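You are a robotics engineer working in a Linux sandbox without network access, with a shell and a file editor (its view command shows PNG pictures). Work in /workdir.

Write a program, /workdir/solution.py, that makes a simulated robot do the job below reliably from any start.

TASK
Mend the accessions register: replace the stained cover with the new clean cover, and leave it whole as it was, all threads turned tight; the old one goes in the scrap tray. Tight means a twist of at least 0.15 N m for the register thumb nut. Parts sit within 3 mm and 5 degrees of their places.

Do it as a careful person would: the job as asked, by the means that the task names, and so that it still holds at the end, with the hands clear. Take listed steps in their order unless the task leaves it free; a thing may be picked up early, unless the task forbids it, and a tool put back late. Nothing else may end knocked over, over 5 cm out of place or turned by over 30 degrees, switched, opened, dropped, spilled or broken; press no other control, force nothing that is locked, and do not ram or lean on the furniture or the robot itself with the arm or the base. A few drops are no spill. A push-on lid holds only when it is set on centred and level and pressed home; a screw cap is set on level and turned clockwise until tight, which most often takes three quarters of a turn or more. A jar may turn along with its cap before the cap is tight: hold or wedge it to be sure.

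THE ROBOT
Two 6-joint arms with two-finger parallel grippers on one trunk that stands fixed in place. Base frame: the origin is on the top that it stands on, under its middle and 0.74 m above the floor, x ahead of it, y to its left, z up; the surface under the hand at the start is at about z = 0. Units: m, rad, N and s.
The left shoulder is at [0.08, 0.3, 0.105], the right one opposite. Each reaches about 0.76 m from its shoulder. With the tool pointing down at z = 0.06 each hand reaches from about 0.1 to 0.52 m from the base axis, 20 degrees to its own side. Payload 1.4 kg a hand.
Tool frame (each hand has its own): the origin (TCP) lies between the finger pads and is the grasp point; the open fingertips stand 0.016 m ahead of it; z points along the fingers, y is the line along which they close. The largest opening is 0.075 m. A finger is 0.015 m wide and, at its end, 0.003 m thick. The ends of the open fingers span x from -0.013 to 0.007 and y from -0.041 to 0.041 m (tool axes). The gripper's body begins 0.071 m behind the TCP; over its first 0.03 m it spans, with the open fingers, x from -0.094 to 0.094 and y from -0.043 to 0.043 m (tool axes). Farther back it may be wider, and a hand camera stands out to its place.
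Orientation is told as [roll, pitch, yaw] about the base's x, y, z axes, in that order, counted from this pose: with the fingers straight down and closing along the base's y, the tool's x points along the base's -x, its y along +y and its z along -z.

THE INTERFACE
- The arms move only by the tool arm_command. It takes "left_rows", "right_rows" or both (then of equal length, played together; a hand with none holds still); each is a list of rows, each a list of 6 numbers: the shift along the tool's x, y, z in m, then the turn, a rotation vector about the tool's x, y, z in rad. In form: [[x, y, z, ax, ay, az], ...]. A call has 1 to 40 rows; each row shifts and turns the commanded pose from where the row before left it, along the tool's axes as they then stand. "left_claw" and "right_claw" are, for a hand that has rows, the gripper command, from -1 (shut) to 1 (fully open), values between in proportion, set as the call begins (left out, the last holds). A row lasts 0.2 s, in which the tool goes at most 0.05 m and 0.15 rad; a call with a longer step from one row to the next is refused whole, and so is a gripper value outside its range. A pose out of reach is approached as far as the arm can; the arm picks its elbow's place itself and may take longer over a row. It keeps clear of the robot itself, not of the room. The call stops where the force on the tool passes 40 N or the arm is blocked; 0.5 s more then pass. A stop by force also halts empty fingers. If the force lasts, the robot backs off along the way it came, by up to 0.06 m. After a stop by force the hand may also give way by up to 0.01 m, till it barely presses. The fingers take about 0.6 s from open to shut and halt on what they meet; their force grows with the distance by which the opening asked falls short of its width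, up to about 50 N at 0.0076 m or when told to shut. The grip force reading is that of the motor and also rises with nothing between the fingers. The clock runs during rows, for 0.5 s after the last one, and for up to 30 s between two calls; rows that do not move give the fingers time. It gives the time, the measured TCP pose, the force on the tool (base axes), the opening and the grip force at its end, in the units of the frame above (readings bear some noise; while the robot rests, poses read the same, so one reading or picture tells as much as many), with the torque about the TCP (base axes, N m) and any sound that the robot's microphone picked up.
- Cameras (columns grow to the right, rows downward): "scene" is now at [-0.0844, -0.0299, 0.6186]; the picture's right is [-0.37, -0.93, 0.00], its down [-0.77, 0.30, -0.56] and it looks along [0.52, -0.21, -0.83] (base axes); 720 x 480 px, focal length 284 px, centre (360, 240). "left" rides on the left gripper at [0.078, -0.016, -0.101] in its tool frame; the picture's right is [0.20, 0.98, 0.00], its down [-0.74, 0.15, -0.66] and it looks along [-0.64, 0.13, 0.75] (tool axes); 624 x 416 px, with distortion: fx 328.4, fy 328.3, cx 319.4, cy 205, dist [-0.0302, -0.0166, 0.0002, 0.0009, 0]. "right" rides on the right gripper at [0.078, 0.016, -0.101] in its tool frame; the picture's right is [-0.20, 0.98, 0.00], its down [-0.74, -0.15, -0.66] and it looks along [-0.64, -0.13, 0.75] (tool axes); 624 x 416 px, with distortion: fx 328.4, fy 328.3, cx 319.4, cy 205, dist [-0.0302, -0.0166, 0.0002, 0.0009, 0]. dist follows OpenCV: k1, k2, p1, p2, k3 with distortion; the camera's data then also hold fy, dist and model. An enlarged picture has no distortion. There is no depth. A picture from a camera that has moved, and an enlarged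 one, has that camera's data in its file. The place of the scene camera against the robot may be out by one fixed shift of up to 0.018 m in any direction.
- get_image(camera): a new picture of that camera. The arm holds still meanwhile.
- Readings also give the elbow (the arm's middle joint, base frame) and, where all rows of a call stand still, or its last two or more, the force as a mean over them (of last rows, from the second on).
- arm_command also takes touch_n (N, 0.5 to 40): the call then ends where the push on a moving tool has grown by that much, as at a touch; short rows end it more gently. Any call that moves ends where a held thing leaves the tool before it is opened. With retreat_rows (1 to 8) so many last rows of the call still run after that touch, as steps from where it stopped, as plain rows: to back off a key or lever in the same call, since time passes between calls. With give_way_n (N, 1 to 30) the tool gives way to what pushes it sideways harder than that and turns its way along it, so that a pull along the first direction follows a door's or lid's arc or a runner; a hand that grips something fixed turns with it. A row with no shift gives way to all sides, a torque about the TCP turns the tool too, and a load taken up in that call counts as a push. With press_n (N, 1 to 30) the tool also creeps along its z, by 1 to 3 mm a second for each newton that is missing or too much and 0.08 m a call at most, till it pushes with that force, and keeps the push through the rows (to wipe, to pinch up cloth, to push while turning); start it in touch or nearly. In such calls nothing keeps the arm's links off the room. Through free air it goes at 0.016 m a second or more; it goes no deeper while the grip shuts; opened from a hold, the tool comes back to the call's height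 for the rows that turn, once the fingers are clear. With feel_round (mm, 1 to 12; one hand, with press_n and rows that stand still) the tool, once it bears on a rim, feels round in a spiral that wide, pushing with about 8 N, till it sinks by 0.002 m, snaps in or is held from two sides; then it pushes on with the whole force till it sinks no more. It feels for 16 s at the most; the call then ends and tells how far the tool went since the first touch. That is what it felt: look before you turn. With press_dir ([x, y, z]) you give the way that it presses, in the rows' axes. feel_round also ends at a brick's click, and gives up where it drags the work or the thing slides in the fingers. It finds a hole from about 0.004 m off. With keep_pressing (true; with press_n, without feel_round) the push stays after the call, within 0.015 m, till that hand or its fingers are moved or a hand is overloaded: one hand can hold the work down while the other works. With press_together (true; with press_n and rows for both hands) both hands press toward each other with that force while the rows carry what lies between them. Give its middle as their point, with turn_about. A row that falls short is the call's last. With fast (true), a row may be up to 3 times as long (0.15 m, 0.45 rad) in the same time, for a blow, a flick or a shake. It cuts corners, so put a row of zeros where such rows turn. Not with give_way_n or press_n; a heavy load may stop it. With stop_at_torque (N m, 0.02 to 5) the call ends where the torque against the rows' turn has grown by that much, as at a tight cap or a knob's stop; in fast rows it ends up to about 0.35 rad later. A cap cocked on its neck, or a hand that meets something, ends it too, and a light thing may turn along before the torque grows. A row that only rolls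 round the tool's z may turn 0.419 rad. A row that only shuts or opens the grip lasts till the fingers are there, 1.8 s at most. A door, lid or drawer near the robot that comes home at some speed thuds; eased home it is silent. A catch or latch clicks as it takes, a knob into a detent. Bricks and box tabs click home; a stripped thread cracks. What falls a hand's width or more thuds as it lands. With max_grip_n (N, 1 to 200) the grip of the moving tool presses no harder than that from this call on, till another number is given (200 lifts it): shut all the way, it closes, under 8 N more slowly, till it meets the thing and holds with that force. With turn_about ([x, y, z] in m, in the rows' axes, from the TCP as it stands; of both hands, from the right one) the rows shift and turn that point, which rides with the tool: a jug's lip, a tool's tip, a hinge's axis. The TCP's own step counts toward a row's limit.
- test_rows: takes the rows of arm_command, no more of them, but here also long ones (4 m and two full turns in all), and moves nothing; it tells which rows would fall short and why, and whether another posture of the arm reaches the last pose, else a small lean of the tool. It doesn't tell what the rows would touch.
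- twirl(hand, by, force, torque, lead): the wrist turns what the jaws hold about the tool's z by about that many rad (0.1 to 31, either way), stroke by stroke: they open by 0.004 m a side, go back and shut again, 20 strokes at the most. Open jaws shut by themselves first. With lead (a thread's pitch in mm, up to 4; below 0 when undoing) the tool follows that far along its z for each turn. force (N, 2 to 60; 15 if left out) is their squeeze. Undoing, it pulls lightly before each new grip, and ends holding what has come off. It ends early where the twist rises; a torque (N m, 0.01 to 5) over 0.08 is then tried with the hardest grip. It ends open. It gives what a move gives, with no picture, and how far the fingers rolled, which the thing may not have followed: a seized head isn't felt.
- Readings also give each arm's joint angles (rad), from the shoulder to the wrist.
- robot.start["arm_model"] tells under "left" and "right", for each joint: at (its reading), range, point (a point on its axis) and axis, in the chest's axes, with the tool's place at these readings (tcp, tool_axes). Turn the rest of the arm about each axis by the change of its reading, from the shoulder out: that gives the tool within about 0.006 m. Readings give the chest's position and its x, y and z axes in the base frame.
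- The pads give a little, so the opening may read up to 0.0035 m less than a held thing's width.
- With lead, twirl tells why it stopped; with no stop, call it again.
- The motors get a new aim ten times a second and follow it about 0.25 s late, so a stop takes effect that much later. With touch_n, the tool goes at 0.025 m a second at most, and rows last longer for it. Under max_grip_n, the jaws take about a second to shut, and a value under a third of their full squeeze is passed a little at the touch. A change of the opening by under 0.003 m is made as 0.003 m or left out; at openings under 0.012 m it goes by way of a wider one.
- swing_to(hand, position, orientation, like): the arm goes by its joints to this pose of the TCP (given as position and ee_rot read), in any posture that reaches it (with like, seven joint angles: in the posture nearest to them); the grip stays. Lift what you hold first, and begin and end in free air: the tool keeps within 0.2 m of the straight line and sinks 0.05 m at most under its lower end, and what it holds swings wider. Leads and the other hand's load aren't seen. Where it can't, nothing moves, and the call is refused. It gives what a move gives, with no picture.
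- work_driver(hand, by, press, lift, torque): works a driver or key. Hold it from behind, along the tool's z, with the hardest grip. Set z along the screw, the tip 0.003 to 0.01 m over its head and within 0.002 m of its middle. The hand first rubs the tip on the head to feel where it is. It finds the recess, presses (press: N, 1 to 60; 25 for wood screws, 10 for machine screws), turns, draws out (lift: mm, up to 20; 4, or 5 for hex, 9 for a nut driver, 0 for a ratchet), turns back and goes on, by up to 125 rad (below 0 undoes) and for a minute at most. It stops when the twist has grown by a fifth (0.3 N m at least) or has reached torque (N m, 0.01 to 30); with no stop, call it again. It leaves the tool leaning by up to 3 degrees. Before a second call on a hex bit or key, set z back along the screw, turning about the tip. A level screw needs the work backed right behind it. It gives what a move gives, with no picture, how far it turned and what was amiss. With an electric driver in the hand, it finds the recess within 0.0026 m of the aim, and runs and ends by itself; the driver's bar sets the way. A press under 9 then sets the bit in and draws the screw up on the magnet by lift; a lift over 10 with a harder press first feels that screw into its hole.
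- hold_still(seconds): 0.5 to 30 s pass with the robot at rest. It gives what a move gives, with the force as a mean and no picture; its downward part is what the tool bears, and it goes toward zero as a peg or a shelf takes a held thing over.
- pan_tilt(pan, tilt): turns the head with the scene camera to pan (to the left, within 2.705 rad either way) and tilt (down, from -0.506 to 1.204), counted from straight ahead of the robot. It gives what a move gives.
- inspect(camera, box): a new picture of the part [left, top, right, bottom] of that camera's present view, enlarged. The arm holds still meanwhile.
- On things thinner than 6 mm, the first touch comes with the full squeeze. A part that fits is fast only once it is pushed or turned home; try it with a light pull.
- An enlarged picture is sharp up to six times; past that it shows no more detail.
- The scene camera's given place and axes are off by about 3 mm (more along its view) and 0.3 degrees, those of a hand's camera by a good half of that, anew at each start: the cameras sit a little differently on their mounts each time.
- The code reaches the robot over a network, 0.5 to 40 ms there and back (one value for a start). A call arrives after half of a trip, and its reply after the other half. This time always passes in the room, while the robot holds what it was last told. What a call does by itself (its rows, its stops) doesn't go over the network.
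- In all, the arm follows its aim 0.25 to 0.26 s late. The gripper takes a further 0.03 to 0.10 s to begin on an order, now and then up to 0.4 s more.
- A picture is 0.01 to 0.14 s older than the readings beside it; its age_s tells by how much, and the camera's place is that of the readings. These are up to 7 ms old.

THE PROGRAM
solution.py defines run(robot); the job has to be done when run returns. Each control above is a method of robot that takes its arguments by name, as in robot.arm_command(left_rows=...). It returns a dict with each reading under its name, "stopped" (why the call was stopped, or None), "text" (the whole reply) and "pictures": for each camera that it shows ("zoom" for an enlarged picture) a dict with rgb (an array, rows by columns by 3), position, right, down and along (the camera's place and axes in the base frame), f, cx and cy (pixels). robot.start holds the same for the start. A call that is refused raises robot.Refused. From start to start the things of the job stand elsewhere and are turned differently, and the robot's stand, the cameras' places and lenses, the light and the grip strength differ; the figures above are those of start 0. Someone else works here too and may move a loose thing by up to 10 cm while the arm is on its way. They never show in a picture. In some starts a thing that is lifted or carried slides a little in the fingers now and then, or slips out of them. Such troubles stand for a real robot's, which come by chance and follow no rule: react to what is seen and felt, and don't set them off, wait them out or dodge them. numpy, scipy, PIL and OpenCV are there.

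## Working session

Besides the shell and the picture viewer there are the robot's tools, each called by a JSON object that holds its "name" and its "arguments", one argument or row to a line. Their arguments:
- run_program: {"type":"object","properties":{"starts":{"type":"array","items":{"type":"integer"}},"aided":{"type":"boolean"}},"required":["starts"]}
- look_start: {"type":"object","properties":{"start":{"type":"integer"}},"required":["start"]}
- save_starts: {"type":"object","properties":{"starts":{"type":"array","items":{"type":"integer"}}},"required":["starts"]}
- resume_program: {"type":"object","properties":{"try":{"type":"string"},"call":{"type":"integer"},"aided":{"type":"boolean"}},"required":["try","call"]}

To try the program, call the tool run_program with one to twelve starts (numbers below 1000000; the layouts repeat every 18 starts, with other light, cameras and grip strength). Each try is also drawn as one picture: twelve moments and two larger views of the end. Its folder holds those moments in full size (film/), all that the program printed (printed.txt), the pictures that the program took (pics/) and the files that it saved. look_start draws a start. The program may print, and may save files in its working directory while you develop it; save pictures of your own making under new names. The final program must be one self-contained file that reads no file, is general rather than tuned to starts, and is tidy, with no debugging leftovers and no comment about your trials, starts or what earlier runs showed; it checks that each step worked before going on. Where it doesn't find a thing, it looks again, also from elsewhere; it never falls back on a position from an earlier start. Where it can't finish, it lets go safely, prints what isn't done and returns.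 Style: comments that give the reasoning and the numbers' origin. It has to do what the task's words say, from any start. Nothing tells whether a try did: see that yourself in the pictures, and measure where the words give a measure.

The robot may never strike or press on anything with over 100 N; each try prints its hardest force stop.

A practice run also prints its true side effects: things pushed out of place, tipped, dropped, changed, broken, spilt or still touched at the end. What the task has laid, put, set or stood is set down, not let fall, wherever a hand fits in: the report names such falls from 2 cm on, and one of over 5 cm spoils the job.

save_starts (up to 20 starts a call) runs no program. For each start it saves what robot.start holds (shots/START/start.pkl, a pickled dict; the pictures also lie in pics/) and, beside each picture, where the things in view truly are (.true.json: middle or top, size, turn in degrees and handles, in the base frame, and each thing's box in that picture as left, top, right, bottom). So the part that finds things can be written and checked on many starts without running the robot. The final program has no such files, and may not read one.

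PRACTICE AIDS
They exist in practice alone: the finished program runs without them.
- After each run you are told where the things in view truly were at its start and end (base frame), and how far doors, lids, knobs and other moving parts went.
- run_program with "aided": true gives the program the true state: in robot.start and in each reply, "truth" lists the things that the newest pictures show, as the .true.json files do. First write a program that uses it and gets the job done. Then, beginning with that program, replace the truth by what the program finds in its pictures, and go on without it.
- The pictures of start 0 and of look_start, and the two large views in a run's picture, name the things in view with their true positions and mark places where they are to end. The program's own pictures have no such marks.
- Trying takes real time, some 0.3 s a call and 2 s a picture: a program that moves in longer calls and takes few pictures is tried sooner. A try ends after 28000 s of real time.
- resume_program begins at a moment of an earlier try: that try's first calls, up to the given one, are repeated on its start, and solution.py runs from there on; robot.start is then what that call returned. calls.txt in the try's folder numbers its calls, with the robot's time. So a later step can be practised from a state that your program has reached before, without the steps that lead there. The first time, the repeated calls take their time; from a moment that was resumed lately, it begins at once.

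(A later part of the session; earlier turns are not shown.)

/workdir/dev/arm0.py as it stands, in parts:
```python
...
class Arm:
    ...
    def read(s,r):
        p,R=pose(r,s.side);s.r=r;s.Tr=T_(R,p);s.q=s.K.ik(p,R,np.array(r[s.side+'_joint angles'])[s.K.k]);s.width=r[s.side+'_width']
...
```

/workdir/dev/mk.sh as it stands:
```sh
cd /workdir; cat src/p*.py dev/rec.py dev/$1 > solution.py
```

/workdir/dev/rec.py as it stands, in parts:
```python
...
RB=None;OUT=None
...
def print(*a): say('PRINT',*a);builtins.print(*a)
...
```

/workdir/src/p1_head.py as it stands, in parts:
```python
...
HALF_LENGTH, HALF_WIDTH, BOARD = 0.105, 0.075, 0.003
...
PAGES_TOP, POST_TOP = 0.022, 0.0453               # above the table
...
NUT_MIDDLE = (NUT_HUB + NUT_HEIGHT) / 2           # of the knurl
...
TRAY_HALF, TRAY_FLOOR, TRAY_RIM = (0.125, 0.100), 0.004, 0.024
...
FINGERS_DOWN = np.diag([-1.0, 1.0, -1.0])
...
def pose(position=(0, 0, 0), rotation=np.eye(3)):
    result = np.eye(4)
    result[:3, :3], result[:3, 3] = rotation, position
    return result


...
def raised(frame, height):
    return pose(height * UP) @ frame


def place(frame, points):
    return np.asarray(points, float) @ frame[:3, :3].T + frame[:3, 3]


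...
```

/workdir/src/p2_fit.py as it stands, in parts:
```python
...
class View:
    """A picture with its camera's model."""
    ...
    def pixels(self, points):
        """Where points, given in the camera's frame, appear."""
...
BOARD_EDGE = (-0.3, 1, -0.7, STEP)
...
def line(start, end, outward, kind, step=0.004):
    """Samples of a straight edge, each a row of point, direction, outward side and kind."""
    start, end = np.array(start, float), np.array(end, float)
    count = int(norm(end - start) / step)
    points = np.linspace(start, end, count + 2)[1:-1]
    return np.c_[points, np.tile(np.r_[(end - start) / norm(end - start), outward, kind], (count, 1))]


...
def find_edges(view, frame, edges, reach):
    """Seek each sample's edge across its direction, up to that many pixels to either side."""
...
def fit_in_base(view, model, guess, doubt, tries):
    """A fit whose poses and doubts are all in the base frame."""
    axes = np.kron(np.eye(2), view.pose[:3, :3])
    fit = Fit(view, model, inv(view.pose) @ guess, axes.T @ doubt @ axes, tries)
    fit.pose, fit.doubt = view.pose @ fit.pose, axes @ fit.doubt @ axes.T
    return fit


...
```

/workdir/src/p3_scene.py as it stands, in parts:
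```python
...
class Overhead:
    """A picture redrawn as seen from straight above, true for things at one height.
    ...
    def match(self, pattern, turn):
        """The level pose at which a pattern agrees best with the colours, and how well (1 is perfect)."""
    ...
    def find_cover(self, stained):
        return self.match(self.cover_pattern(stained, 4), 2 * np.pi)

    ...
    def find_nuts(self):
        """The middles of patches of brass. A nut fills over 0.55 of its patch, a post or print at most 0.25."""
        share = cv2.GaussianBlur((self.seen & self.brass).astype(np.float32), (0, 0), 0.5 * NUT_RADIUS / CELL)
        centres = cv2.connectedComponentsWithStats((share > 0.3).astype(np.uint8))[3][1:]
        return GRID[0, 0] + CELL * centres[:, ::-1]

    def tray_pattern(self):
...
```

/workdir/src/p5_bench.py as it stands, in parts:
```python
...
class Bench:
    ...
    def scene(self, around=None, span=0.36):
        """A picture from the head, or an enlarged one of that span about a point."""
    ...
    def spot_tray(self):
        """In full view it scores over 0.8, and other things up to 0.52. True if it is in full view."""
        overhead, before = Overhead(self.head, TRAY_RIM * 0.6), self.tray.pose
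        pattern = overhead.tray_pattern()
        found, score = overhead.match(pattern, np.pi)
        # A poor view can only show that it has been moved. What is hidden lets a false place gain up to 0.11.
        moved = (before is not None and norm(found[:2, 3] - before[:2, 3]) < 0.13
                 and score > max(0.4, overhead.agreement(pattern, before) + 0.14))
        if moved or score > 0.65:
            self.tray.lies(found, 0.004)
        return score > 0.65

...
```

{"name": "run_program", "arguments": {
  "starts": [200,201,202,203,204,205,206,207,208]
}}

```text
start 200: the program ran to its end; ended at 981 s after 456 calls; force stops 0; side effects: none; picture: runs/046_start200/film.png
truly, at the start (base frame, m): accessions register middle [0.347, 0.01, 0.023], turned -85.0 degrees; clean cover middle [0.299, 0.289, 0.007], turned 69.0 degrees; register thumb nut middle [0.297, 0.097, 0.042], turned -85.0 degrees; register thumb nut middle [0.38, 0.105, 0.042], turned -85.0 degrees; stained cover middle [0.347, 0.01, 0.029], turned -85.0 degrees; scrap tray top [0.34, -0.28, 0.004], turned -90.0 degrees; scrap tray middle [0.34, -0.28, 0.012], turned -90.0 degrees; register leaflet middle [0.604, 0.128, 0.133], turned -91.0 degrees
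truly, at the end (base frame, m): accessions register middle [0.349, 0.012, 0.023], turned -86.0 degrees; clean cover middle [0.349, 0.013, 0.029], turned -86.0 degrees; register thumb nut middle [0.3, 0.1, 0.042], turned -111.0 degrees; register thumb nut middle [0.384, 0.106, 0.042], turned -161.0 degrees; stained cover middle [0.342, -0.291, 0.011], turned -90.0 degrees; scrap tray top [0.34, -0.28, 0.004], turned -90.0 degrees; scrap tray middle [0.34, -0.28, 0.012], turned -90.0 degrees; register leaflet middle [0.604, 0.128, 0.133], turned -91.0 degrees
The register is mended and the stained cover is in the scrap tray.

start 201: the program ran to its end; ended at 949 s after 437 calls; force stops 0; side effects: none; picture: runs/046_start201/film.png
truly, at the start (base frame, m): accessions register middle [0.353, 0.006, 0.023], turned -73.0 degrees; clean cover middle [0.283, 0.262, 0.007], turned 1.0 degrees; register thumb nut middle [0.287, 0.081, 0.042], turned -73.0 degrees; register thumb nut middle [0.367, 0.105, 0.042], turned -73.0 degrees; stained cover middle [0.353, 0.006, 0.029], turned -73.0 degrees; scrap tray top [0.34, -0.28, 0.004], turned -90.0 degrees; scrap tray middle [0.34, -0.28, 0.012], turned -90.0 degrees; register leaflet middle [0.587, 0.104, 0.133], turned -86.0 degrees
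truly, at the end (base frame, m): accessions register middle [0.355, 0.007, 0.023], turned -75.0 degrees; clean cover middle [0.355, 0.007, 0.029], turned -76.0 degrees; register thumb nut middle [0.292, 0.084, 0.042], turned -59.0 degrees; register thumb nut middle [0.373, 0.106, 0.042], turned -158.0 degrees; stained cover middle [0.346, -0.293, 0.011], turned -90.0 degrees; scrap tray top [0.34, -0.28, 0.004], turned -90.0 degrees; scrap tray middle [0.34, -0.28, 0.012], turned -90.0 degrees; register leaflet middle [0.587, 0.104, 0.133], turned -86.0 degrees
The register is mended and the stained cover is in the scrap tray.

start 202: the program ran to its end; ended at 978 s after 466 calls; force stops 0; side effects: none; picture: runs/046_start202/film.png
truly, at the start (base frame, m): accessions register middle [0.262, 0.052, 0.023], turned -84.0 degrees; clean cover middle [0.272, 0.339, 0.007], turned -108.0 degrees; register thumb nut middle [0.21, 0.138, 0.042], turned -84.0 degrees; register thumb nut middle [0.294, 0.147, 0.042], turned -84.0 degrees; stained cover middle [0.262, 0.052, 0.029], turned -84.0 degrees; scrap tray top [0.34, -0.28, 0.004], turned -90.0 degrees; scrap tray middle [0.34, -0.28, 0.012], turned -90.0 degrees; register leaflet middle [0.571, 0.113, 0.133], turned -89.0 degrees
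truly, at the end (base frame, m): accessions register middle [0.263, 0.052, 0.023], turned -86.0 degrees; clean cover middle [0.263, 0.052, 0.029], turned -86.0 degrees; register thumb nut middle [0.215, 0.14, 0.042], turned 68.0 degrees; register thumb nut middle [0.299, 0.146, 0.042], turned -119.0 degrees; stained cover middle [0.349, -0.279, 0.011], turned 91.0 degrees; scrap tray top [0.34, -0.28, 0.004], turned -90.0 degrees; scrap tray middle [0.34, -0.28, 0.012], turned -90.0 degrees; register leaflet middle [0.571, 0.113, 0.133], turned -89.0 degrees
The register is mended and the stained cover is in the scrap tray.

start 203: the program ran to its end; ended at 1005 s after 473 calls; force stops 0; side effects: none; picture: runs/046_start203/film.png
truly, at the start (base frame, m): accessions register middle [0.258, -0.068, 0.023], turned -82.0 degrees; clean cover middle [0.234, 0.172, 0.007], turned 0.0 degrees; register thumb nut middle [0.203, 0.016, 0.042], turned -82.0 degrees; register thumb nut middle [0.286, 0.028, 0.042], turned -82.0 degrees; stained cover middle [0.258, -0.068, 0.029], turned -82.0 degrees; scrap tray top [0.34, -0.38, 0.004], turned -90.0 degrees; scrap tray middle [0.34, -0.38, 0.012], turned -90.0 degrees; register leaflet middle [0.516, -0.011, 0.133], turned -91.0 degrees
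truly, at the end (base frame, m): accessions register middle [0.261, -0.068, 0.023], turned -86.0 degrees; clean cover middle [0.262, -0.069, 0.029], turned -86.0 degrees; register thumb nut middle [0.213, 0.019, 0.042], turned -67.0 degrees; register thumb nut middle [0.296, 0.025, 0.042], turned -138.0 degrees; stained cover middle [0.342, -0.391, 0.011], turned -89.0 degrees; scrap tray top [0.34, -0.38, 0.004], turned -90.0 degrees; scrap tray middle [0.34, -0.38, 0.012], turned -90.0 degrees; register leaflet middle [0.516, -0.011, 0.133], turned -91.0 degrees
The register is mended and the stained cover is in the scrap tray.

start 204: the program ran to its end; ended at 1128 s after 537 calls; force stops 0; side effects: none; picture: runs/046_start204/film.png
truly, at the start (base frame, m): accessions register middle [0.367, 0.085, 0.023], turned -131.0 degrees; clean cover middle [0.313, 0.432, 0.007], turned -46.0 degrees; register thumb nut middle [0.395, 0.181, 0.042], turned -131.0 degrees; register thumb nut middle [0.458, 0.126, 0.042], turned -131.0 degrees; stained cover middle [0.367, 0.085, 0.029], turned -131.0 degrees; scrap tray top [0.34, -0.23, 0.004], turned -90.0 degrees; scrap tray middle [0.34, -0.23, 0.012], turned -90.0 degrees; register leaflet middle [0.614, 0.13, 0.133], turned -90.0 degrees
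truly, at the end (base frame, m): accessions register middle [0.369, 0.086, 0.023], turned -131.0 degrees; clean cover middle [0.368, 0.087, 0.029], turned -131.0 degrees; register thumb nut middle [0.396, 0.182, 0.042], turned 141.0 degrees; register thumb nut middle [0.46, 0.127, 0.042], turned 126.0 degrees; stained cover middle [0.339, -0.245, 0.011], turned -91.0 degrees; scrap tray top [0.34, -0.23, 0.004], turned -90.0 degrees; scrap tray middle [0.34, -0.23, 0.012], turned -90.0 degrees; register leaflet middle [0.614, 0.13, 0.133], turned -90.0 degrees
The register is mended and the stained cover is in the scrap tray.

start 205: the program ran to its end; ended at 1096 s after 555 calls; force stops 0; side effects: none; picture: runs/046_start205/film.png
truly, at the start (base frame, m): accessions register middle [0.337, 0.006, 0.023], turned -91.0 degrees; clean cover middle [0.326, 0.267, 0.007], turned -173.0 degrees; register thumb nut middle [0.297, 0.098, 0.042], turned -91.0 degrees; register thumb nut middle [0.381, 0.096, 0.042], turned -91.0 degrees; stained cover middle [0.337, 0.006, 0.029], turned -91.0 degrees; scrap tray top [0.34, -0.28, 0.004], turned -90.0 degrees; scrap tray middle [0.34, -0.28, 0.012], turned -90.0 degrees; register leaflet middle [0.608, 0.055, 0.133], turned -90.0 degrees
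truly, at the end (base frame, m): accessions register middle [0.332, 0.002, 0.023], turned -92.0 degrees; clean cover middle [0.329, 0.003, 0.029], turned -93.0 degrees; register thumb nut middle [0.294, 0.095, 0.042], turned -69.0 degrees; register thumb nut middle [0.378, 0.092, 0.042], turned -149.0 degrees; stained cover middle [0.341, -0.29, 0.011], turned -90.0 degrees; scrap tray top [0.34, -0.28, 0.004], turned -90.0 degrees; scrap tray middle [0.34, -0.28, 0.012], turned -90.0 degrees
The register is mended and the stained cover is in the scrap tray.

start 206: the program ran to its end; ended at 1210 s after 555 calls; force stops 0; side effects: none; picture: runs/046_start206/film.png
truly, at the start (base frame, m): accessions register middle [0.234, 0.094, 0.023], turned -87.0 degrees; clean cover middle [0.346, 0.4, 0.007], turned 23.0 degrees; register thumb nut middle [0.188, 0.183, 0.042], turned -87.0 degrees; register thumb nut middle [0.272, 0.187, 0.042], turned -87.0 degrees; stained cover middle [0.234, 0.094, 0.029], turned -87.0 degrees; scrap tray top [0.29, -0.23, 0.004], turned -90.0 degrees; scrap tray middle [0.29, -0.23, 0.012], turned -90.0 degrees; register leaflet middle [0.53, 0.015, 0.133], turned -95.0 degrees
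truly, at the end (base frame, m): accessions register middle [0.23, 0.091, 0.023], turned -88.0 degrees; clean cover middle [0.228, 0.091, 0.029], turned -89.0 degrees; register thumb nut middle [0.185, 0.181, 0.042], turned 109.0 degrees; register thumb nut middle [0.269, 0.184, 0.042], turned 21.0 degrees; stained cover middle [0.295, -0.221, 0.011], turned 90.0 degrees; scrap tray top [0.29, -0.23, 0.004], turned -90.0 degrees; scrap tray middle [0.29, -0.23, 0.012], turned -90.0 degrees; register leaflet middle [0.53, 0.015, 0.133], turned -95.0 degrees
Trouble: the clean cover is not where it was
The register is mended and the stained cover is in the scrap tray.

start 207: the program ran to its end; ended at 1079 s after 476 calls; force stops 0; side effects: none; picture: runs/046_start207/film.png
truly, at the start (base frame, m): accessions register middle [0.341, 0.112, 0.023], turned -93.0 degrees; clean cover middle [0.246, 0.377, 0.007], turned 71.0 degrees; register thumb nut middle [0.303, 0.204, 0.042], turned -93.0 degrees; register thumb nut middle [0.387, 0.201, 0.042], turned -93.0 degrees; stained cover middle [0.341, 0.112, 0.029], turned -93.0 degrees; scrap tray top [0.34, -0.23, 0.004], turned -90.0 degrees; scrap tray middle [0.34, -0.23, 0.012], turned -90.0 degrees; register leaflet middle [0.579, 0.176, 0.133], turned -94.0 degrees
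truly, at the end (base frame, m): accessions register middle [0.338, 0.106, 0.023], turned -93.0 degrees; clean cover middle [0.337, 0.105, 0.029], turned -94.0 degrees; register thumb nut middle [0.301, 0.199, 0.042], turned -87.0 degrees; register thumb nut middle [0.385, 0.194, 0.042], turned -176.0 degrees; stained cover middle [0.341, -0.24, 0.011], turned -91.0 degrees; scrap tray top [0.34, -0.23, 0.004], turned -90.0 degrees; scrap tray middle [0.34, -0.23, 0.012], turned -90.0 degrees; register leaflet middle [0.579, 0.176, 0.133], turned -94.0 degrees
Trouble: the clean cover is not where it was
Trouble: the thumb nut is not where it was
The register is mended and the stained cover is in the scrap tray.

start 208: the program ran to its end; ended at 1197 s after 545 calls; force stops 0; side effects: none; picture: runs/046_start208/film.png
truly, at the start (base frame, m): accessions register middle [0.326, 0.023, 0.023], turned -67.0 degrees; clean cover middle [0.264, 0.304, 0.007], turned -5.0 degrees; register thumb nut middle [0.252, 0.09, 0.042], turned -67.0 degrees; register thumb nut middle [0.329, 0.123, 0.042], turned -67.0 degrees; stained cover middle [0.326, 0.023, 0.029], turned -67.0 degrees; scrap tray top [0.34, -0.28, 0.004], turned -90.0 degrees; scrap tray middle [0.34, -0.28, 0.012], turned -90.0 degrees; register leaflet middle [0.567, -0.005, 0.133], turned -92.0 degrees
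truly, at the end (base frame, m): accessions register middle [0.325, 0.022, 0.023], turned -67.0 degrees; clean cover middle [0.324, 0.021, 0.029], turned -67.0 degrees; register thumb nut middle [0.251, 0.089, 0.042], turned 54.0 degrees; register thumb nut middle [0.328, 0.122, 0.042], turned 80.0 degrees; stained cover middle [0.343, -0.29, 0.011], turned -90.0 degrees; scrap tray top [0.34, -0.28, 0.004], turned -90.0 degrees; scrap tray middle [0.34, -0.28, 0.012], turned -90.0 degrees
Trouble: the thumb nut has slipped
The register is mended and the stained cover is in the scrap tray.
```

```bash
cd /workdir; cp solution.py /tmp/sol_046.py; rm -rf /tmp/src_046; cp -r src /tmp/src_046; mkdir -p keep; cp solution.py keep/sol_046.py; ls runs/046_start205/pics | head -12 | tr '\n' ' '; ls runs/046_start205/pics | tail -12 | tr '\n' ' '; f=$(ls runs/046_start205/pics/*zoom*.json | tail -1); head -c 600 $f; ls runs/046_start205/film
```

```text
000_left.json 000_left.png 000_right.json 000_right.png 000_scene.json 000_scene.png 006_scene.json 006_scene.png 007_zoom.json 007_zoom.png 008_zoom.json 008_zoom.png 579_left.json 579_left.png 590_left.json 590_left.png 593_left.json 593_left.png 605_scene.json 605_scene.png 606_zoom.json 606_zoom.png 607_zoom.json 607_zoom.png {"position": [-0.0706, -0.0085, 0.6289], "right": [-0.0946, -0.9955, 0.0], "down": [-0.7513, 0.0714, -0.6561], "along": [0.6532, -0.0621, -0.7547], "f": 1512.8, "cx": -116.4, "cy": 65.4, "age_s": 0.043}00_0s.png
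01_33s.png
02_88s.png
03_137s.png
04_196s.png
05_281s.png
06_399s.png
07_559s.png
08_694s.png
09_819s.png
10_1016s.png
11_1096s.png
```

View /workdir/runs/046_start205/film.png

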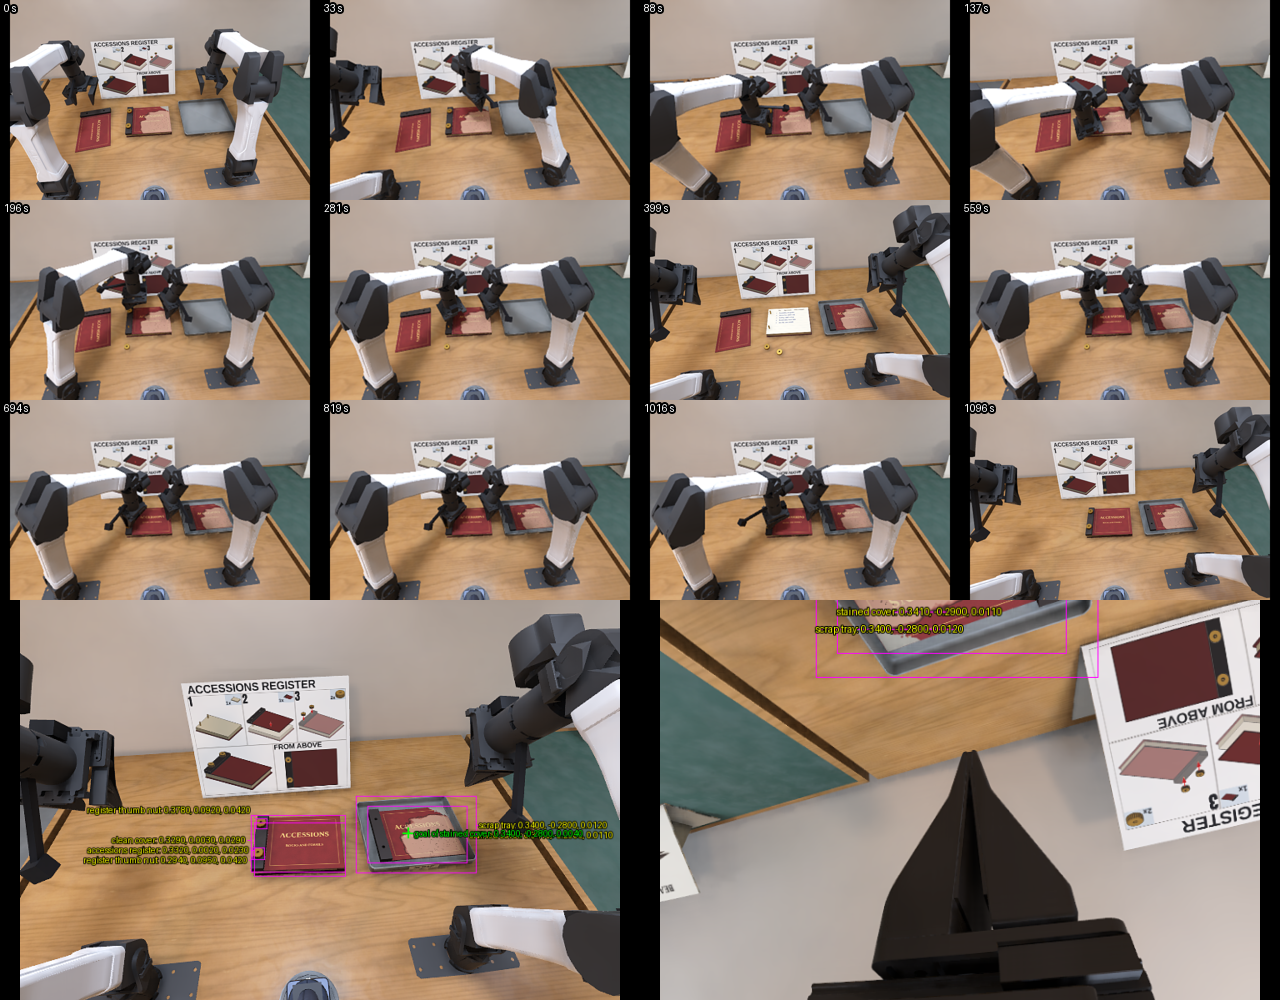

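```bash
cd /workdir; cat > dev/off.py <<'EOF'
exec(open('/workdir/dev/lib.py').read())
def V(f):
    d=json.load(open(f[:-4]+'.json'));d['rgb']=cv2.imread(f)[...,::-1];return View(d)
def meas(scene,zoom,stained):
    h,z=V(scene),V(zoom);g,_=Overhead(h,.026).find_cover(stained)
    f=fit_in_base(z,untouched_edges,raised(g,PAGES_TOP),np.diag(np.array([.01,.01,.012,.004,.004,.06])**2),45)
    f=fit_in_base(z,register_edges,f.pose,np.diag(np.array([.002,.002,.002,.0005,.0005,.02])**2),5)
    P=f.pose;eye=place(inv(P),z.pose[:3,3]);s=np.sign(eye[1]);C=inv(z.pose)@P
    E=line((-.1,s*HALF_WIDTH,-PAGES_TOP),(.1,s*HALF_WIDTH,-PAGES_TOP),(0,s,0),BOARD_EDGE,.002)
    found,across,seen,sharp=find_edges(z,C,E,14);u=z.pixels(place(C,E[:,:3]));k=((z.pixels(place(C,E[:,:3]+[0,.001,0]))-u)*across).sum(1)
    d=((found-u)*across).sum(1)/k;w=sharp*1.
    for _ in range(8): p=np.polyfit(E[:,0]*1e3,d,1,w=w);w=sharp/(1+((np.polyval(p,E[:,0]*1e3)-d)/.3)**2)
    return np.array([-p[1],-np.degrees(p[0])]),P,h
if __name__=='__main__':
  for r in sys.argv[1:]:
    Z=sorted(glob.glob(r+'/pics/*zoom.png'));S=sorted(glob.glob(r+'/pics/*scene.png'))
    a,P,h=meas(S[1],Z[0],True);b,_,_=meas(S[-1],[z for z in Z if z>S[-1]][0],False)
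    h.pose[2,3]+=PAGES_TOP-P[2,3];t=[]
    for k in (.6,.85,1): o=Overhead(h,TRAY_RIM*k);t.append(((o.match(o.tray_pattern(),np.pi)[0][:2,3]-P[:2,3])*1e3).round())
    print(r[-12:],'start',a.round(2),'end',b.round(2),'diff',(b-a).round(2),'tray-reg',*t,flush=True)
EOF
python dev/off.py runs/046_start20?; python - <<'EOF'
R=[(347,10),(353,6),(262,52),(258,-68),(367,85),(337,6),(234,94),(341,112),(326,23)];T=[(340,-280)]*3+[(340,-380),(340,-230),(340,-280),(290,-230),(340,-230),(340,-280)]
print([(t[0]-r[0],t[1]-r[1]) for r,t in zip(R,T)])
EOF
```

```text
046_start200 start [-0.34  0.04] end [-0.41 -0.01] diff [-0.06 -0.05] tray-reg [  -2. -296.] [  -6. -292.] [ -10. -292.]
046_start201 start [-0.49  0.07] end [-1.37 -0.6 ] diff [-0.88 -0.67] tray-reg [  -8. -293.] [ -12. -289.] [ -16. -285.]
046_start202 start [-0.32  0.08] end [-0.74 -0.53] diff [-0.42 -0.61] tray-reg [  83. -338.] [  79. -334.] [  79. -330.]
046_start203 start [-0.33  0.02] end [-0.16 -0.12] diff [ 0.17 -0.14] tray-reg [  87. -318.] [  83. -314.] [  83. -310.]
046_start204 start [-0.    0.02] end [-0.7  -0.16] diff [-0.7  -0.18] tray-reg [ -23. -321.] [ -27. -317.] [ -27. -317.]
046_start205 start [-0.31  0.05] end [-2.88 -1.07] diff [-2.56 -1.12] tray-reg [   6. -290.] [   2. -290.] [   2. -286.]
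046_start206 start [-0.26  0.14] end [-2.52 -0.77] diff [-2.26 -0.91] tray-reg [  57. -330.] [  53. -326.] [  53. -326.]
046_start207 start [-0.44  0.05] end [-1.98 -0.5 ] diff [-1.54 -0.56] tray-reg [   1. -346.] [  -3. -346.] [  -3. -342.]
046_start208 start [-0.35  0.04] end [-2.11 -0.76] diff [-1.76 -0.8 ] tray-reg [  16. -308.] [  12. -304.] [   8. -304.]
[(-7, -290), (-13, -286), (78, -332), (82, -312), (-27, -315), (3, -286), (56, -324), (-1, -342), (14, -303)]
```

```bash
cd /workdir; cat > /tmp/t.py <<'EOF'
__name__='x';exec(open('/workdir/dev/off.py').read())
for r in sorted(glob.glob('runs/046*')):
    h=V(sorted(glob.glob(r+'/pics/*scene.png'))[1]);o=[]
    for k in (.6,1): v=Overhead(h,TRAY_RIM*k);o.append(round(float(v.match(v.tray_pattern(),np.pi)[1]),2))
    print(o,end=' ')
EOF
python /tmp/t.py; sed -i 's/Overhead(self.head, TRAY_RIM \* 0.6)/Overhead(self.head, TRAY_RIM)/' src/p5_bench.py; cat src/p*.py > solution.py; diff solution.py keep/sol_046.py
```

```text
[0.88, 0.92] [0.88, 0.91] [0.9, 0.92] [0.85, 0.9] [0.86, 0.92] [0.85, 0.91] [0.87, 0.88] [0.87, 0.92] [0.82, 0.85] 1127c1127
<         overhead, before = Overhead(self.head, TRAY_RIM), self.tray.pose
---
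>         overhead, before = Overhead(self.head, TRAY_RIM * 0.6), self.tray.pose
```

{"name": "run_program", "arguments": {
  "starts": [209,210,211,212,213,214,215,216,217]
}}

```text
start 209: the program ran to its end; ended at 1441 s after 754 calls; force stops 0; side effects: none; picture: runs/047_start209/film.png
truly, at the start (base frame, m): accessions register middle [0.302, 0.085, 0.023], turned -86.0 degrees; clean cover middle [0.256, 0.389, 0.007], turned -99.0 degrees; register thumb nut middle [0.253, 0.173, 0.042], turned -86.0 degrees; register thumb nut middle [0.336, 0.179, 0.042], turned -86.0 degrees; stained cover middle [0.302, 0.085, 0.029], turned -86.0 degrees; scrap tray top [0.34, -0.18, 0.004], turned -90.0 degrees; scrap tray middle [0.34, -0.18, 0.012], turned -90.0 degrees; register leaflet middle [0.59, 0.088, 0.133], turned -91.0 degrees
truly, at the end (base frame, m): accessions register middle [0.301, 0.083, 0.023], turned -87.0 degrees; clean cover middle [0.299, 0.082, 0.029], turned -87.0 degrees; register thumb nut middle [0.254, 0.172, 0.042], turned 39.0 degrees; register thumb nut middle [0.338, 0.176, 0.042], turned -161.0 degrees; stained cover middle [0.341, -0.193, 0.011], turned -90.0 degrees; scrap tray top [0.34, -0.18, 0.004], turned -90.0 degrees; scrap tray middle [0.34, -0.18, 0.012], turned -90.0 degrees; register leaflet middle [0.59, 0.088, 0.133], turned -91.0 degrees
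The register is mended and the stained cover is in the scrap tray.

start 210: the program ran to its end; ended at 1051 s after 489 calls; force stops 0; side effects: none; picture: runs/047_start210/film.png
truly, at the start (base frame, m): accessions register middle [0.288, 0.004, 0.023], turned -56.0 degrees; clean cover middle [0.252, 0.327, 0.007], turned 45.0 degrees; register thumb nut middle [0.202, 0.056, 0.042], turned -56.0 degrees; register thumb nut middle [0.272, 0.103, 0.042], turned -56.0 degrees; stained cover middle [0.288, 0.004, 0.029], turned -56.0 degrees; scrap tray top [0.34, -0.28, 0.004], turned -90.0 degrees; scrap tray middle [0.34, -0.28, 0.012], turned -90.0 degrees; register leaflet middle [0.587, 0.169, 0.133], turned -87.0 degrees
truly, at the end (base frame, m): accessions register middle [0.291, 0.004, 0.023], turned -58.0 degrees; clean cover middle [0.292, 0.004, 0.029], turned -57.0 degrees; register thumb nut middle [0.207, 0.059, 0.042], turned 99.0 degrees; register thumb nut middle [0.278, 0.104, 0.042], turned -52.0 degrees; stained cover middle [0.338, -0.284, 0.011], turned -90.0 degrees; scrap tray top [0.34, -0.28, 0.004], turned -90.0 degrees; scrap tray middle [0.34, -0.28, 0.012], turned -90.0 degrees; register leaflet middle [0.587, 0.169, 0.133], turned -87.0 degrees
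Trouble: the clean cover is not where it was
Trouble: the clean cover has slipped or was stopped on its way
Trouble: the clean cover has slipped or was stopped on its way
The register is mended and the stained cover is in the scrap tray.

start 211: the program ran to its end; ended at 1108 s after 495 calls; force stops 0; side effects: none; picture: runs/047_start211/film.png
truly, at the start (base frame, m): accessions register middle [0.374, 0.127, 0.023], turned -144.0 degrees; clean cover middle [0.52, 0.396, 0.007], turned -168.0 degrees; register thumb nut middle [0.423, 0.215, 0.042], turned -144.0 degrees; register thumb nut middle [0.472, 0.147, 0.042], turned -144.0 degrees; stained cover middle [0.374, 0.127, 0.029], turned -144.0 degrees; scrap tray top [0.184, -0.085, 0.004], turned -135.0 degrees; scrap tray middle [0.184, -0.085, 0.012], turned -135.0 degrees; register leaflet middle [0.632, -0.024, 0.133], turned -135.0 degrees
truly, at the end (base frame, m): accessions register middle [0.377, 0.127, 0.023], turned -145.0 degrees; clean cover middle [0.377, 0.128, 0.029], turned -145.0 degrees; register thumb nut middle [0.427, 0.214, 0.042], turned 132.0 degrees; register thumb nut middle [0.475, 0.146, 0.042], turned -129.0 degrees; stained cover middle [0.169, -0.086, 0.011], turned -136.0 degrees; scrap tray top [0.184, -0.085, 0.004], turned -135.0 degrees; scrap tray middle [0.184, -0.085, 0.012], turned -135.0 degrees
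Trouble: the thumb nut is not where it was
The register is mended and the stained cover is in the scrap tray.

start 212: the program ran to its end; ended at 836 s after 394 calls; force stops 0; side effects: none; picture: runs/047_start212/film.png
truly, at the start (base frame, m): accessions register middle [0.294, 0.078, 0.023], turned -82.0 degrees; clean cover middle [0.27, 0.35, 0.007], turned 85.0 degrees; register thumb nut middle [0.24, 0.162, 0.042], turned -82.0 degrees; register thumb nut middle [0.323, 0.173, 0.042], turned -82.0 degrees; stained cover middle [0.294, 0.078, 0.029], turned -82.0 degrees; scrap tray top [0.29, -0.23, 0.004], turned -90.0 degrees; scrap tray middle [0.29, -0.23, 0.012], turned -90.0 degrees; register leaflet middle [0.554, 0.155, 0.133], turned -88.0 degrees
truly, at the end (base frame, m): accessions register middle [0.293, 0.077, 0.023], turned -83.0 degrees; clean cover middle [0.291, 0.076, 0.029], turned -84.0 degrees; register thumb nut middle [0.06, 0.095, 0.007], turned 140.0 degrees; register thumb nut middle [0.324, 0.172, 0.042], turned -92.0 degrees; stained cover middle [0.282, -0.237, 0.011], turned -91.0 degrees; scrap tray top [0.29, -0.23, 0.004], turned -90.0 degrees; scrap tray middle [0.29, -0.23, 0.012], turned -90.0 degrees
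Trouble: the thumb nut is not where it was
Trouble: the thumb nut has slipped or was stopped on its way
Trouble: the left arm was stopped on its way
Trouble: the left arm was stopped on its way
Trouble: the left arm was stopped on its way
Trouble: the left arm was stopped on its way
Trouble: the left arm was stopped on its way
Trouble: the left arm was stopped on its way
Not done: screwing the thumb nuts on; tightening them in turn; the last check.

start 213: the program ran to its end; ended at 1071 s after 520 calls; force stops 0; side effects: none; picture: runs/047_start213/film.png
truly, at the start (base frame, m): accessions register middle [0.322, 0.052, 0.023], turned -87.0 degrees; clean cover middle [0.436, 0.372, 0.007], turned -88.0 degrees; register thumb nut middle [0.275, 0.141, 0.042], turned -87.0 degrees; register thumb nut middle [0.359, 0.145, 0.042], turned -87.0 degrees; stained cover middle [0.322, 0.052, 0.029], turned -87.0 degrees; scrap tray top [0.34, -0.28, 0.004], turned -90.0 degrees; scrap tray middle [0.34, -0.28, 0.012], turned -90.0 degrees; register leaflet middle [0.584, 0.018, 0.133], turned -82.0 degrees
truly, at the end (base frame, m): accessions register middle [0.32, 0.05, 0.023], turned -89.0 degrees; clean cover middle [0.318, 0.049, 0.029], turned -89.0 degrees; register thumb nut middle [0.276, 0.14, 0.042], turned 13.0 degrees; register thumb nut middle [0.36, 0.141, 0.042], turned -164.0 degrees; stained cover middle [0.338, -0.289, 0.011], turned -89.0 degrees; scrap tray top [0.34, -0.28, 0.004], turned -90.0 degrees; scrap tray middle [0.34, -0.28, 0.012], turned -90.0 degrees
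The register is mended and the stained cover is in the scrap tray.

start 214: the program ran to its end; ended at 1071 s after 464 calls; force stops 0; side effects: none; picture: runs/047_start214/film.png
truly, at the start (base frame, m): accessions register middle [0.367, 0.05, 0.023], turned -113.0 degrees; clean cover middle [0.301, 0.319, 0.007], turned -41.0 degrees; register thumb nut middle [0.364, 0.15, 0.042], turned -113.0 degrees; register thumb nut middle [0.442, 0.117, 0.042], turned -113.0 degrees; stained cover middle [0.367, 0.05, 0.029], turned -113.0 degrees; scrap tray top [0.34, -0.28, 0.004], turned -90.0 degrees; scrap tray middle [0.34, -0.28, 0.012], turned -90.0 degrees; register leaflet middle [0.604, 0.173, 0.133], turned -89.0 degrees
truly, at the end (base frame, m): accessions register middle [0.369, 0.051, 0.023], turned -115.0 degrees; clean cover middle [0.368, 0.052, 0.029], turned -115.0 degrees; register thumb nut middle [0.369, 0.151, 0.042], turned -160.0 degrees; register thumb nut middle [0.445, 0.116, 0.042], turned 135.0 degrees; stained cover middle [0.339, -0.272, 0.011], turned 90.0 degrees; scrap tray top [0.34, -0.28, 0.004], turned -90.0 degrees; scrap tray middle [0.34, -0.28, 0.012], turned -90.0 degrees; register leaflet middle [0.604, 0.173, 0.133], turned -89.0 degrees
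The register is mended and the stained cover is in the scrap tray.

start 215: the program ran to its end; ended at 1211 s after 589 calls; force stops 0; side effects: none; picture: runs/047_start215/film.png
truly, at the start (base frame, m): accessions register middle [0.36, 0.19, 0.023], turned 172.0 degrees; clean cover middle [0.531, 0.451, 0.007], turned -113.0 degrees; register thumb nut middle [0.456, 0.219, 0.042], turned 172.0 degrees; register thumb nut middle [0.445, 0.136, 0.042], turned 172.0 degrees; stained cover middle [0.36, 0.19, 0.029], turned 172.0 degrees; scrap tray top [0.184, -0.085, 0.004], turned -135.0 degrees; scrap tray middle [0.184, -0.085, 0.012], turned -135.0 degrees; register leaflet middle [0.706, 0.079, 0.133], turned -129.0 degrees
truly, at the end (base frame, m): accessions register middle [0.363, 0.19, 0.023], turned 171.0 degrees; clean cover middle [0.364, 0.19, 0.029], turned 171.0 degrees; register thumb nut middle [0.459, 0.218, 0.042], turned 71.0 degrees; register thumb nut middle [0.447, 0.135, 0.042], turned -153.0 degrees; stained cover middle [0.175, -0.091, 0.011], turned -135.0 degrees; scrap tray top [0.184, -0.085, 0.004], turned -135.0 degrees; scrap tray middle [0.184, -0.085, 0.012], turned -135.0 degrees
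The register is mended and the stained cover is in the scrap tray.

start 216: the program ran to its end; ended at 1162 s after 524 calls; force stops 0; side effects: none; picture: runs/047_start216/film.png
truly, at the start (base frame, m): accessions register middle [0.253, -0.129, 0.023], turned -86.0 degrees; clean cover middle [0.222, 0.139, 0.007], turned 178.0 degrees; register thumb nut middle [0.205, -0.042, 0.042], turned -86.0 degrees; register thumb nut middle [0.288, -0.035, 0.042], turned -86.0 degrees; stained cover middle [0.253, -0.129, 0.029], turned -86.0 degrees; scrap tray top [0.34, -0.38, 0.004], turned -90.0 degrees; scrap tray middle [0.34, -0.38, 0.012], turned -90.0 degrees; register leaflet middle [0.536, 0.083, 0.133], turned -71.0 degrees
truly, at the end (base frame, m): accessions register middle [0.252, -0.126, 0.023], turned -85.0 degrees; clean cover middle [0.252, -0.126, 0.029], turned -85.0 degrees; register thumb nut middle [0.203, -0.039, 0.042], turned 62.0 degrees; register thumb nut middle [0.287, -0.032, 0.042], turned -137.0 degrees; stained cover middle [0.337, -0.382, 0.011], turned -89.0 degrees; scrap tray top [0.34, -0.38, 0.004], turned -90.0 degrees; scrap tray middle [0.34, -0.38, 0.012], turned -90.0 degrees; register leaflet middle [0.536, 0.083, 0.133], turned -71.0 degrees
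Trouble: the thumb nut has slipped or was stopped on its way
The register is mended and the stained cover is in the scrap tray.

start 217: the program ran to its end; ended at 1189 s after 611 calls; force stops 0; side effects: none; picture: runs/047_start217/film.png
truly, at the start (base frame, m): accessions register middle [0.374, 0.017, 0.023], turned -98.0 degrees; clean cover middle [0.257, 0.302, 0.007], turned 144.0 degrees; register thumb nut middle [0.346, 0.113, 0.042], turned -98.0 degrees; register thumb nut middle [0.429, 0.101, 0.042], turned -98.0 degrees; stained cover middle [0.374, 0.017, 0.029], turned -98.0 degrees; scrap tray top [0.34, -0.28, 0.004], turned -90.0 degrees; scrap tray middle [0.34, -0.28, 0.012], turned -90.0 degrees; register leaflet middle [0.585, 0.136, 0.133], turned -89.0 degrees
truly, at the end (base frame, m): accessions register middle [0.379, 0.02, 0.023], turned -100.0 degrees; clean cover middle [0.38, 0.021, 0.029], turned -100.0 degrees; register thumb nut middle [0.353, 0.117, 0.042], turned -116.0 degrees; register thumb nut middle [0.436, 0.103, 0.042], turned 149.0 degrees; stained cover middle [0.329, -0.282, 0.011], turned -89.0 degrees; scrap tray top [0.34, -0.28, 0.004], turned -90.0 degrees; scrap tray middle [0.34, -0.28, 0.012], turned -90.0 degrees; register leaflet middle [0.585, 0.136, 0.133], turned -89.0 degrees
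The register is mended and the stained cover is in the scrap tray.
```

View /workdir/runs/047_start212/film.png

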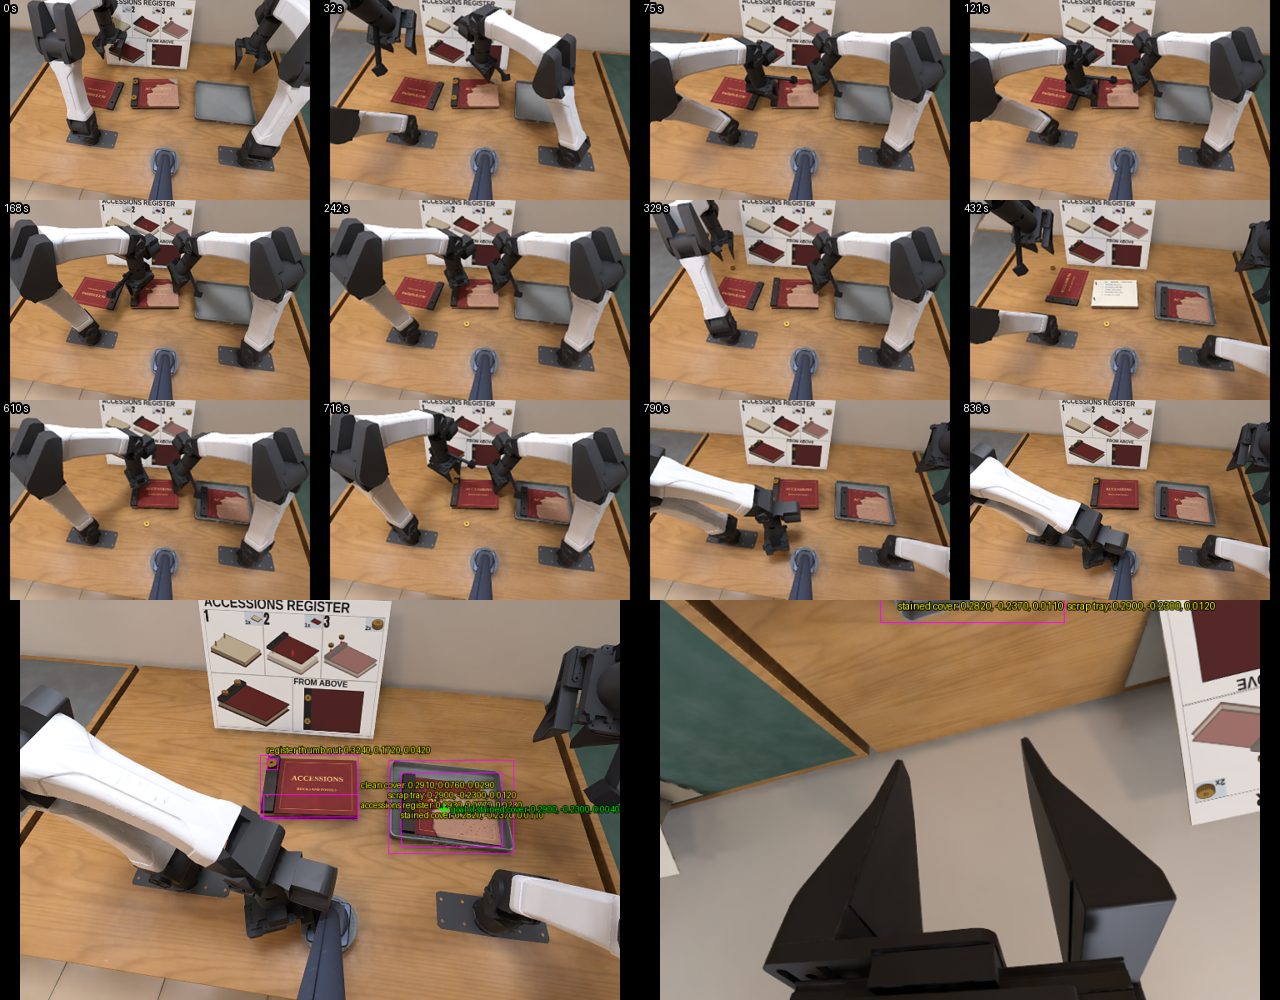

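```bash
cd /workdir; cp solution.py keep/sol_047.py; sed -n '1,3p;330,394p' runs/047_start212/calls.txt | cut -c1-140 | tr '\n' ';'; ls runs/047_start212/pics/*.png | tail -32 | xargs -n1 basename | tr '\n' ' '
```

```text
1 5.2 s arm_command;2 10.2 s arm_command;3 11.2 s pan_tilt;330 746.2 s inspect;331 748.2 s inspect;332 750.8 s pan_tilt;333 750.8 s get_image;334 752.2 s arm_command;335 759.7 s arm_command;336 759.7 s inspect;337 760.9 s arm_command;338 765.6 s arm_command;339 765.6 s inspect;340 782.1 s arm_command;341 783.4 s arm_command;342 785.4 s arm_command;343 786.9 s arm_command;344 789.0 s arm_command;345 790.4 s arm_command;346 792.5 s arm_command;347 793.5 s hold_still;348 793.6 s get_image;349 794.7 s arm_command;350 795.7 s hold_still;351 795.7 s inspect;352 796.7 s arm_command;353 797.7 s hold_still;354 799.5 s arm_command;355 800.8 s arm_command;356 801.6 s arm_command;357 802.6 s hold_still;358 804.2 s arm_command;359 804.9 s arm_command;360 805.9 s hold_still;361 806.7 s arm_command;362 807.7 s hold_still;363 808.4 s arm_command;364 809.5 s hold_still;365 810.2 s arm_command;366 811.2 s hold_still;367 812.0 s arm_command;368 813.0 s hold_still;369 813.8 s arm_command;370 814.8 s hold_still;371 815.5 s arm_command;372 816.5 s hold_still;373 817.3 s arm_command;374 818.3 s hold_still;375 819.1 s arm_command;376 820.1 s hold_still;377 820.8 s arm_command;378 821.9 s hold_still;379 822.6 s arm_command;380 823.6 s hold_still;381 824.4 s arm_command;382 825.4 s hold_still;383 826.1 s arm_command;384 827.2 s hold_still;385 827.9 s arm_command;386 828.9 s hold_still;387 829.7 s arm_command;388 830.7 s hold_still;389 831.5 s arm_command;390 832.5 s hold_still;391 833.2 s arm_command;392 834.2 s hold_still;393 835.0 s arm_command;394 836.0 s hold_still;280_zoom.png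 281_left.png 283_left.png 285_left.png 289_left.png 291_left.png 294_zoom.png 295_left.png 297_left.png 299_left.png 304_left.png 306_left.png 310_left.png 314_left.png 319_left.png 323_left.png 327_left.png 333_left.png 337_left.png 341_left.png 347_left.png 356_left.png 365_zoom.png 367_zoom.png 374_scene.png 375_zoom.png 376_zoom.png 378_scene.png 381_zoom.png 384_zoom.png 394_scene.png 397_zoom.png 
```

```bash
cd /workdir; python - <<'EOF'
import cv2,numpy as np,json
N='356_left 365_zoom 374_scene 381_zoom 384_zoom 394_scene'.split()
I=[cv2.resize(cv2.imread(f'runs/047_start212/pics/{n}.png'),(480,320)) for n in N]
cv2.imwrite('tmp/m212.png',np.vstack([np.hstack(I[:3]),np.hstack(I[3:])]))
for n in N: print(n,json.load(open(f'runs/047_start212/pics/{n}.json'))['position'])
__name__='x';exec(open('/workdir/dev/off.py').read())
for f in sorted(glob.glob('runs/047_start212/pics/*scene.png'))[-6:]: print(f[-13:],(Overhead(V(f),NUT_MIDDLE).find_nuts()*1e3).round().tolist()[:4])
EOF
```

```text
356_left [0.3416, 0.0911, 0.1649]
365_zoom [0.0945, 0.1565, 0.1816]
374_scene [-0.0842, 0.0104, 0.6138]
381_zoom [0.0696, 0.1844, 0.1802]
384_zoom [-0.0301, 0.1299, 0.1863]
394_scene [-0.0842, 0.0104, 0.6138]
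173_scene.png [[146.0, 98.0], [162.0, -531.0], [199.0, -532.0], [224.0, -526.0]]
189_scene.png [[146.0, 97.0], [134.0, 686.0], [142.0, 674.0], [194.0, -531.0]]
198_scene.png [[146.0, 98.0], [162.0, -530.0], [156.0, 676.0], [156.0, 684.0]]
374_scene.png [[57.0, 115.0], [158.0, -532.0], [164.0, 686.0], [200.0, -538.0]]
378_scene.png [[58.0, 115.0], [160.0, -533.0], [205.0, -538.0], [229.0, -531.0]]
394_scene.png [[162.0, -531.0], [196.0, -526.0], [233.0, -531.0], [358.0, 193.0]]
```

View /workdir/tmp/m212.png

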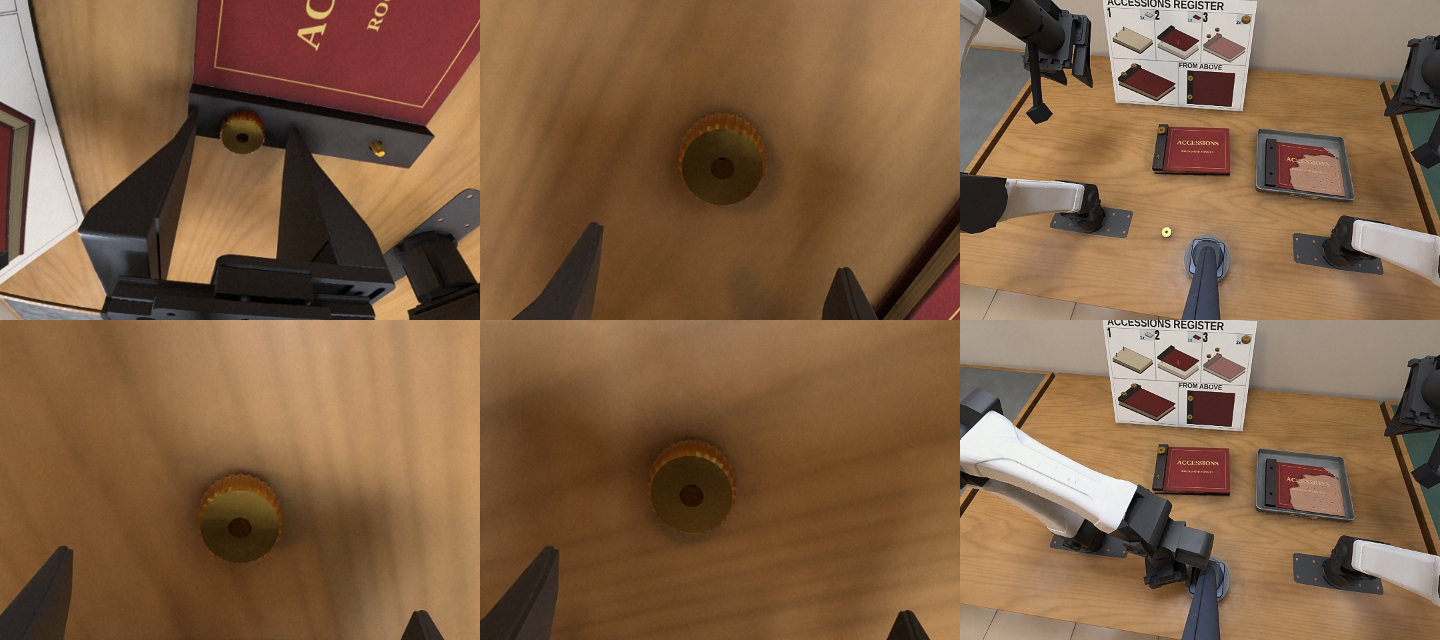

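```bash
cd /workdir; cat > dev/e17.py <<'EOF'
def go():
    r=RB.start;print(r['text'][:700]);q=np.array(r['left_joint angles']);print([k for k in r])
    R=Rotation.from_euler('xyz',r['left_ee_rot']).as_matrix()@FINGERS_DOWN
    for d in [(0,0,.03),(.03,0,0),(0,.03,0),(.02,.02,0),(.02,.02,.01),(0,-.03,0),(-.03,0,0)]:
        t=RB.test_rows(left_rows=[np.r_[np.array(d)@R,0,0,0].tolist()])['text'];print(d,t[:170].replace('\n',' '))
EOF
bash dev/mk.sh e17.py
```

```text
(no output)
```

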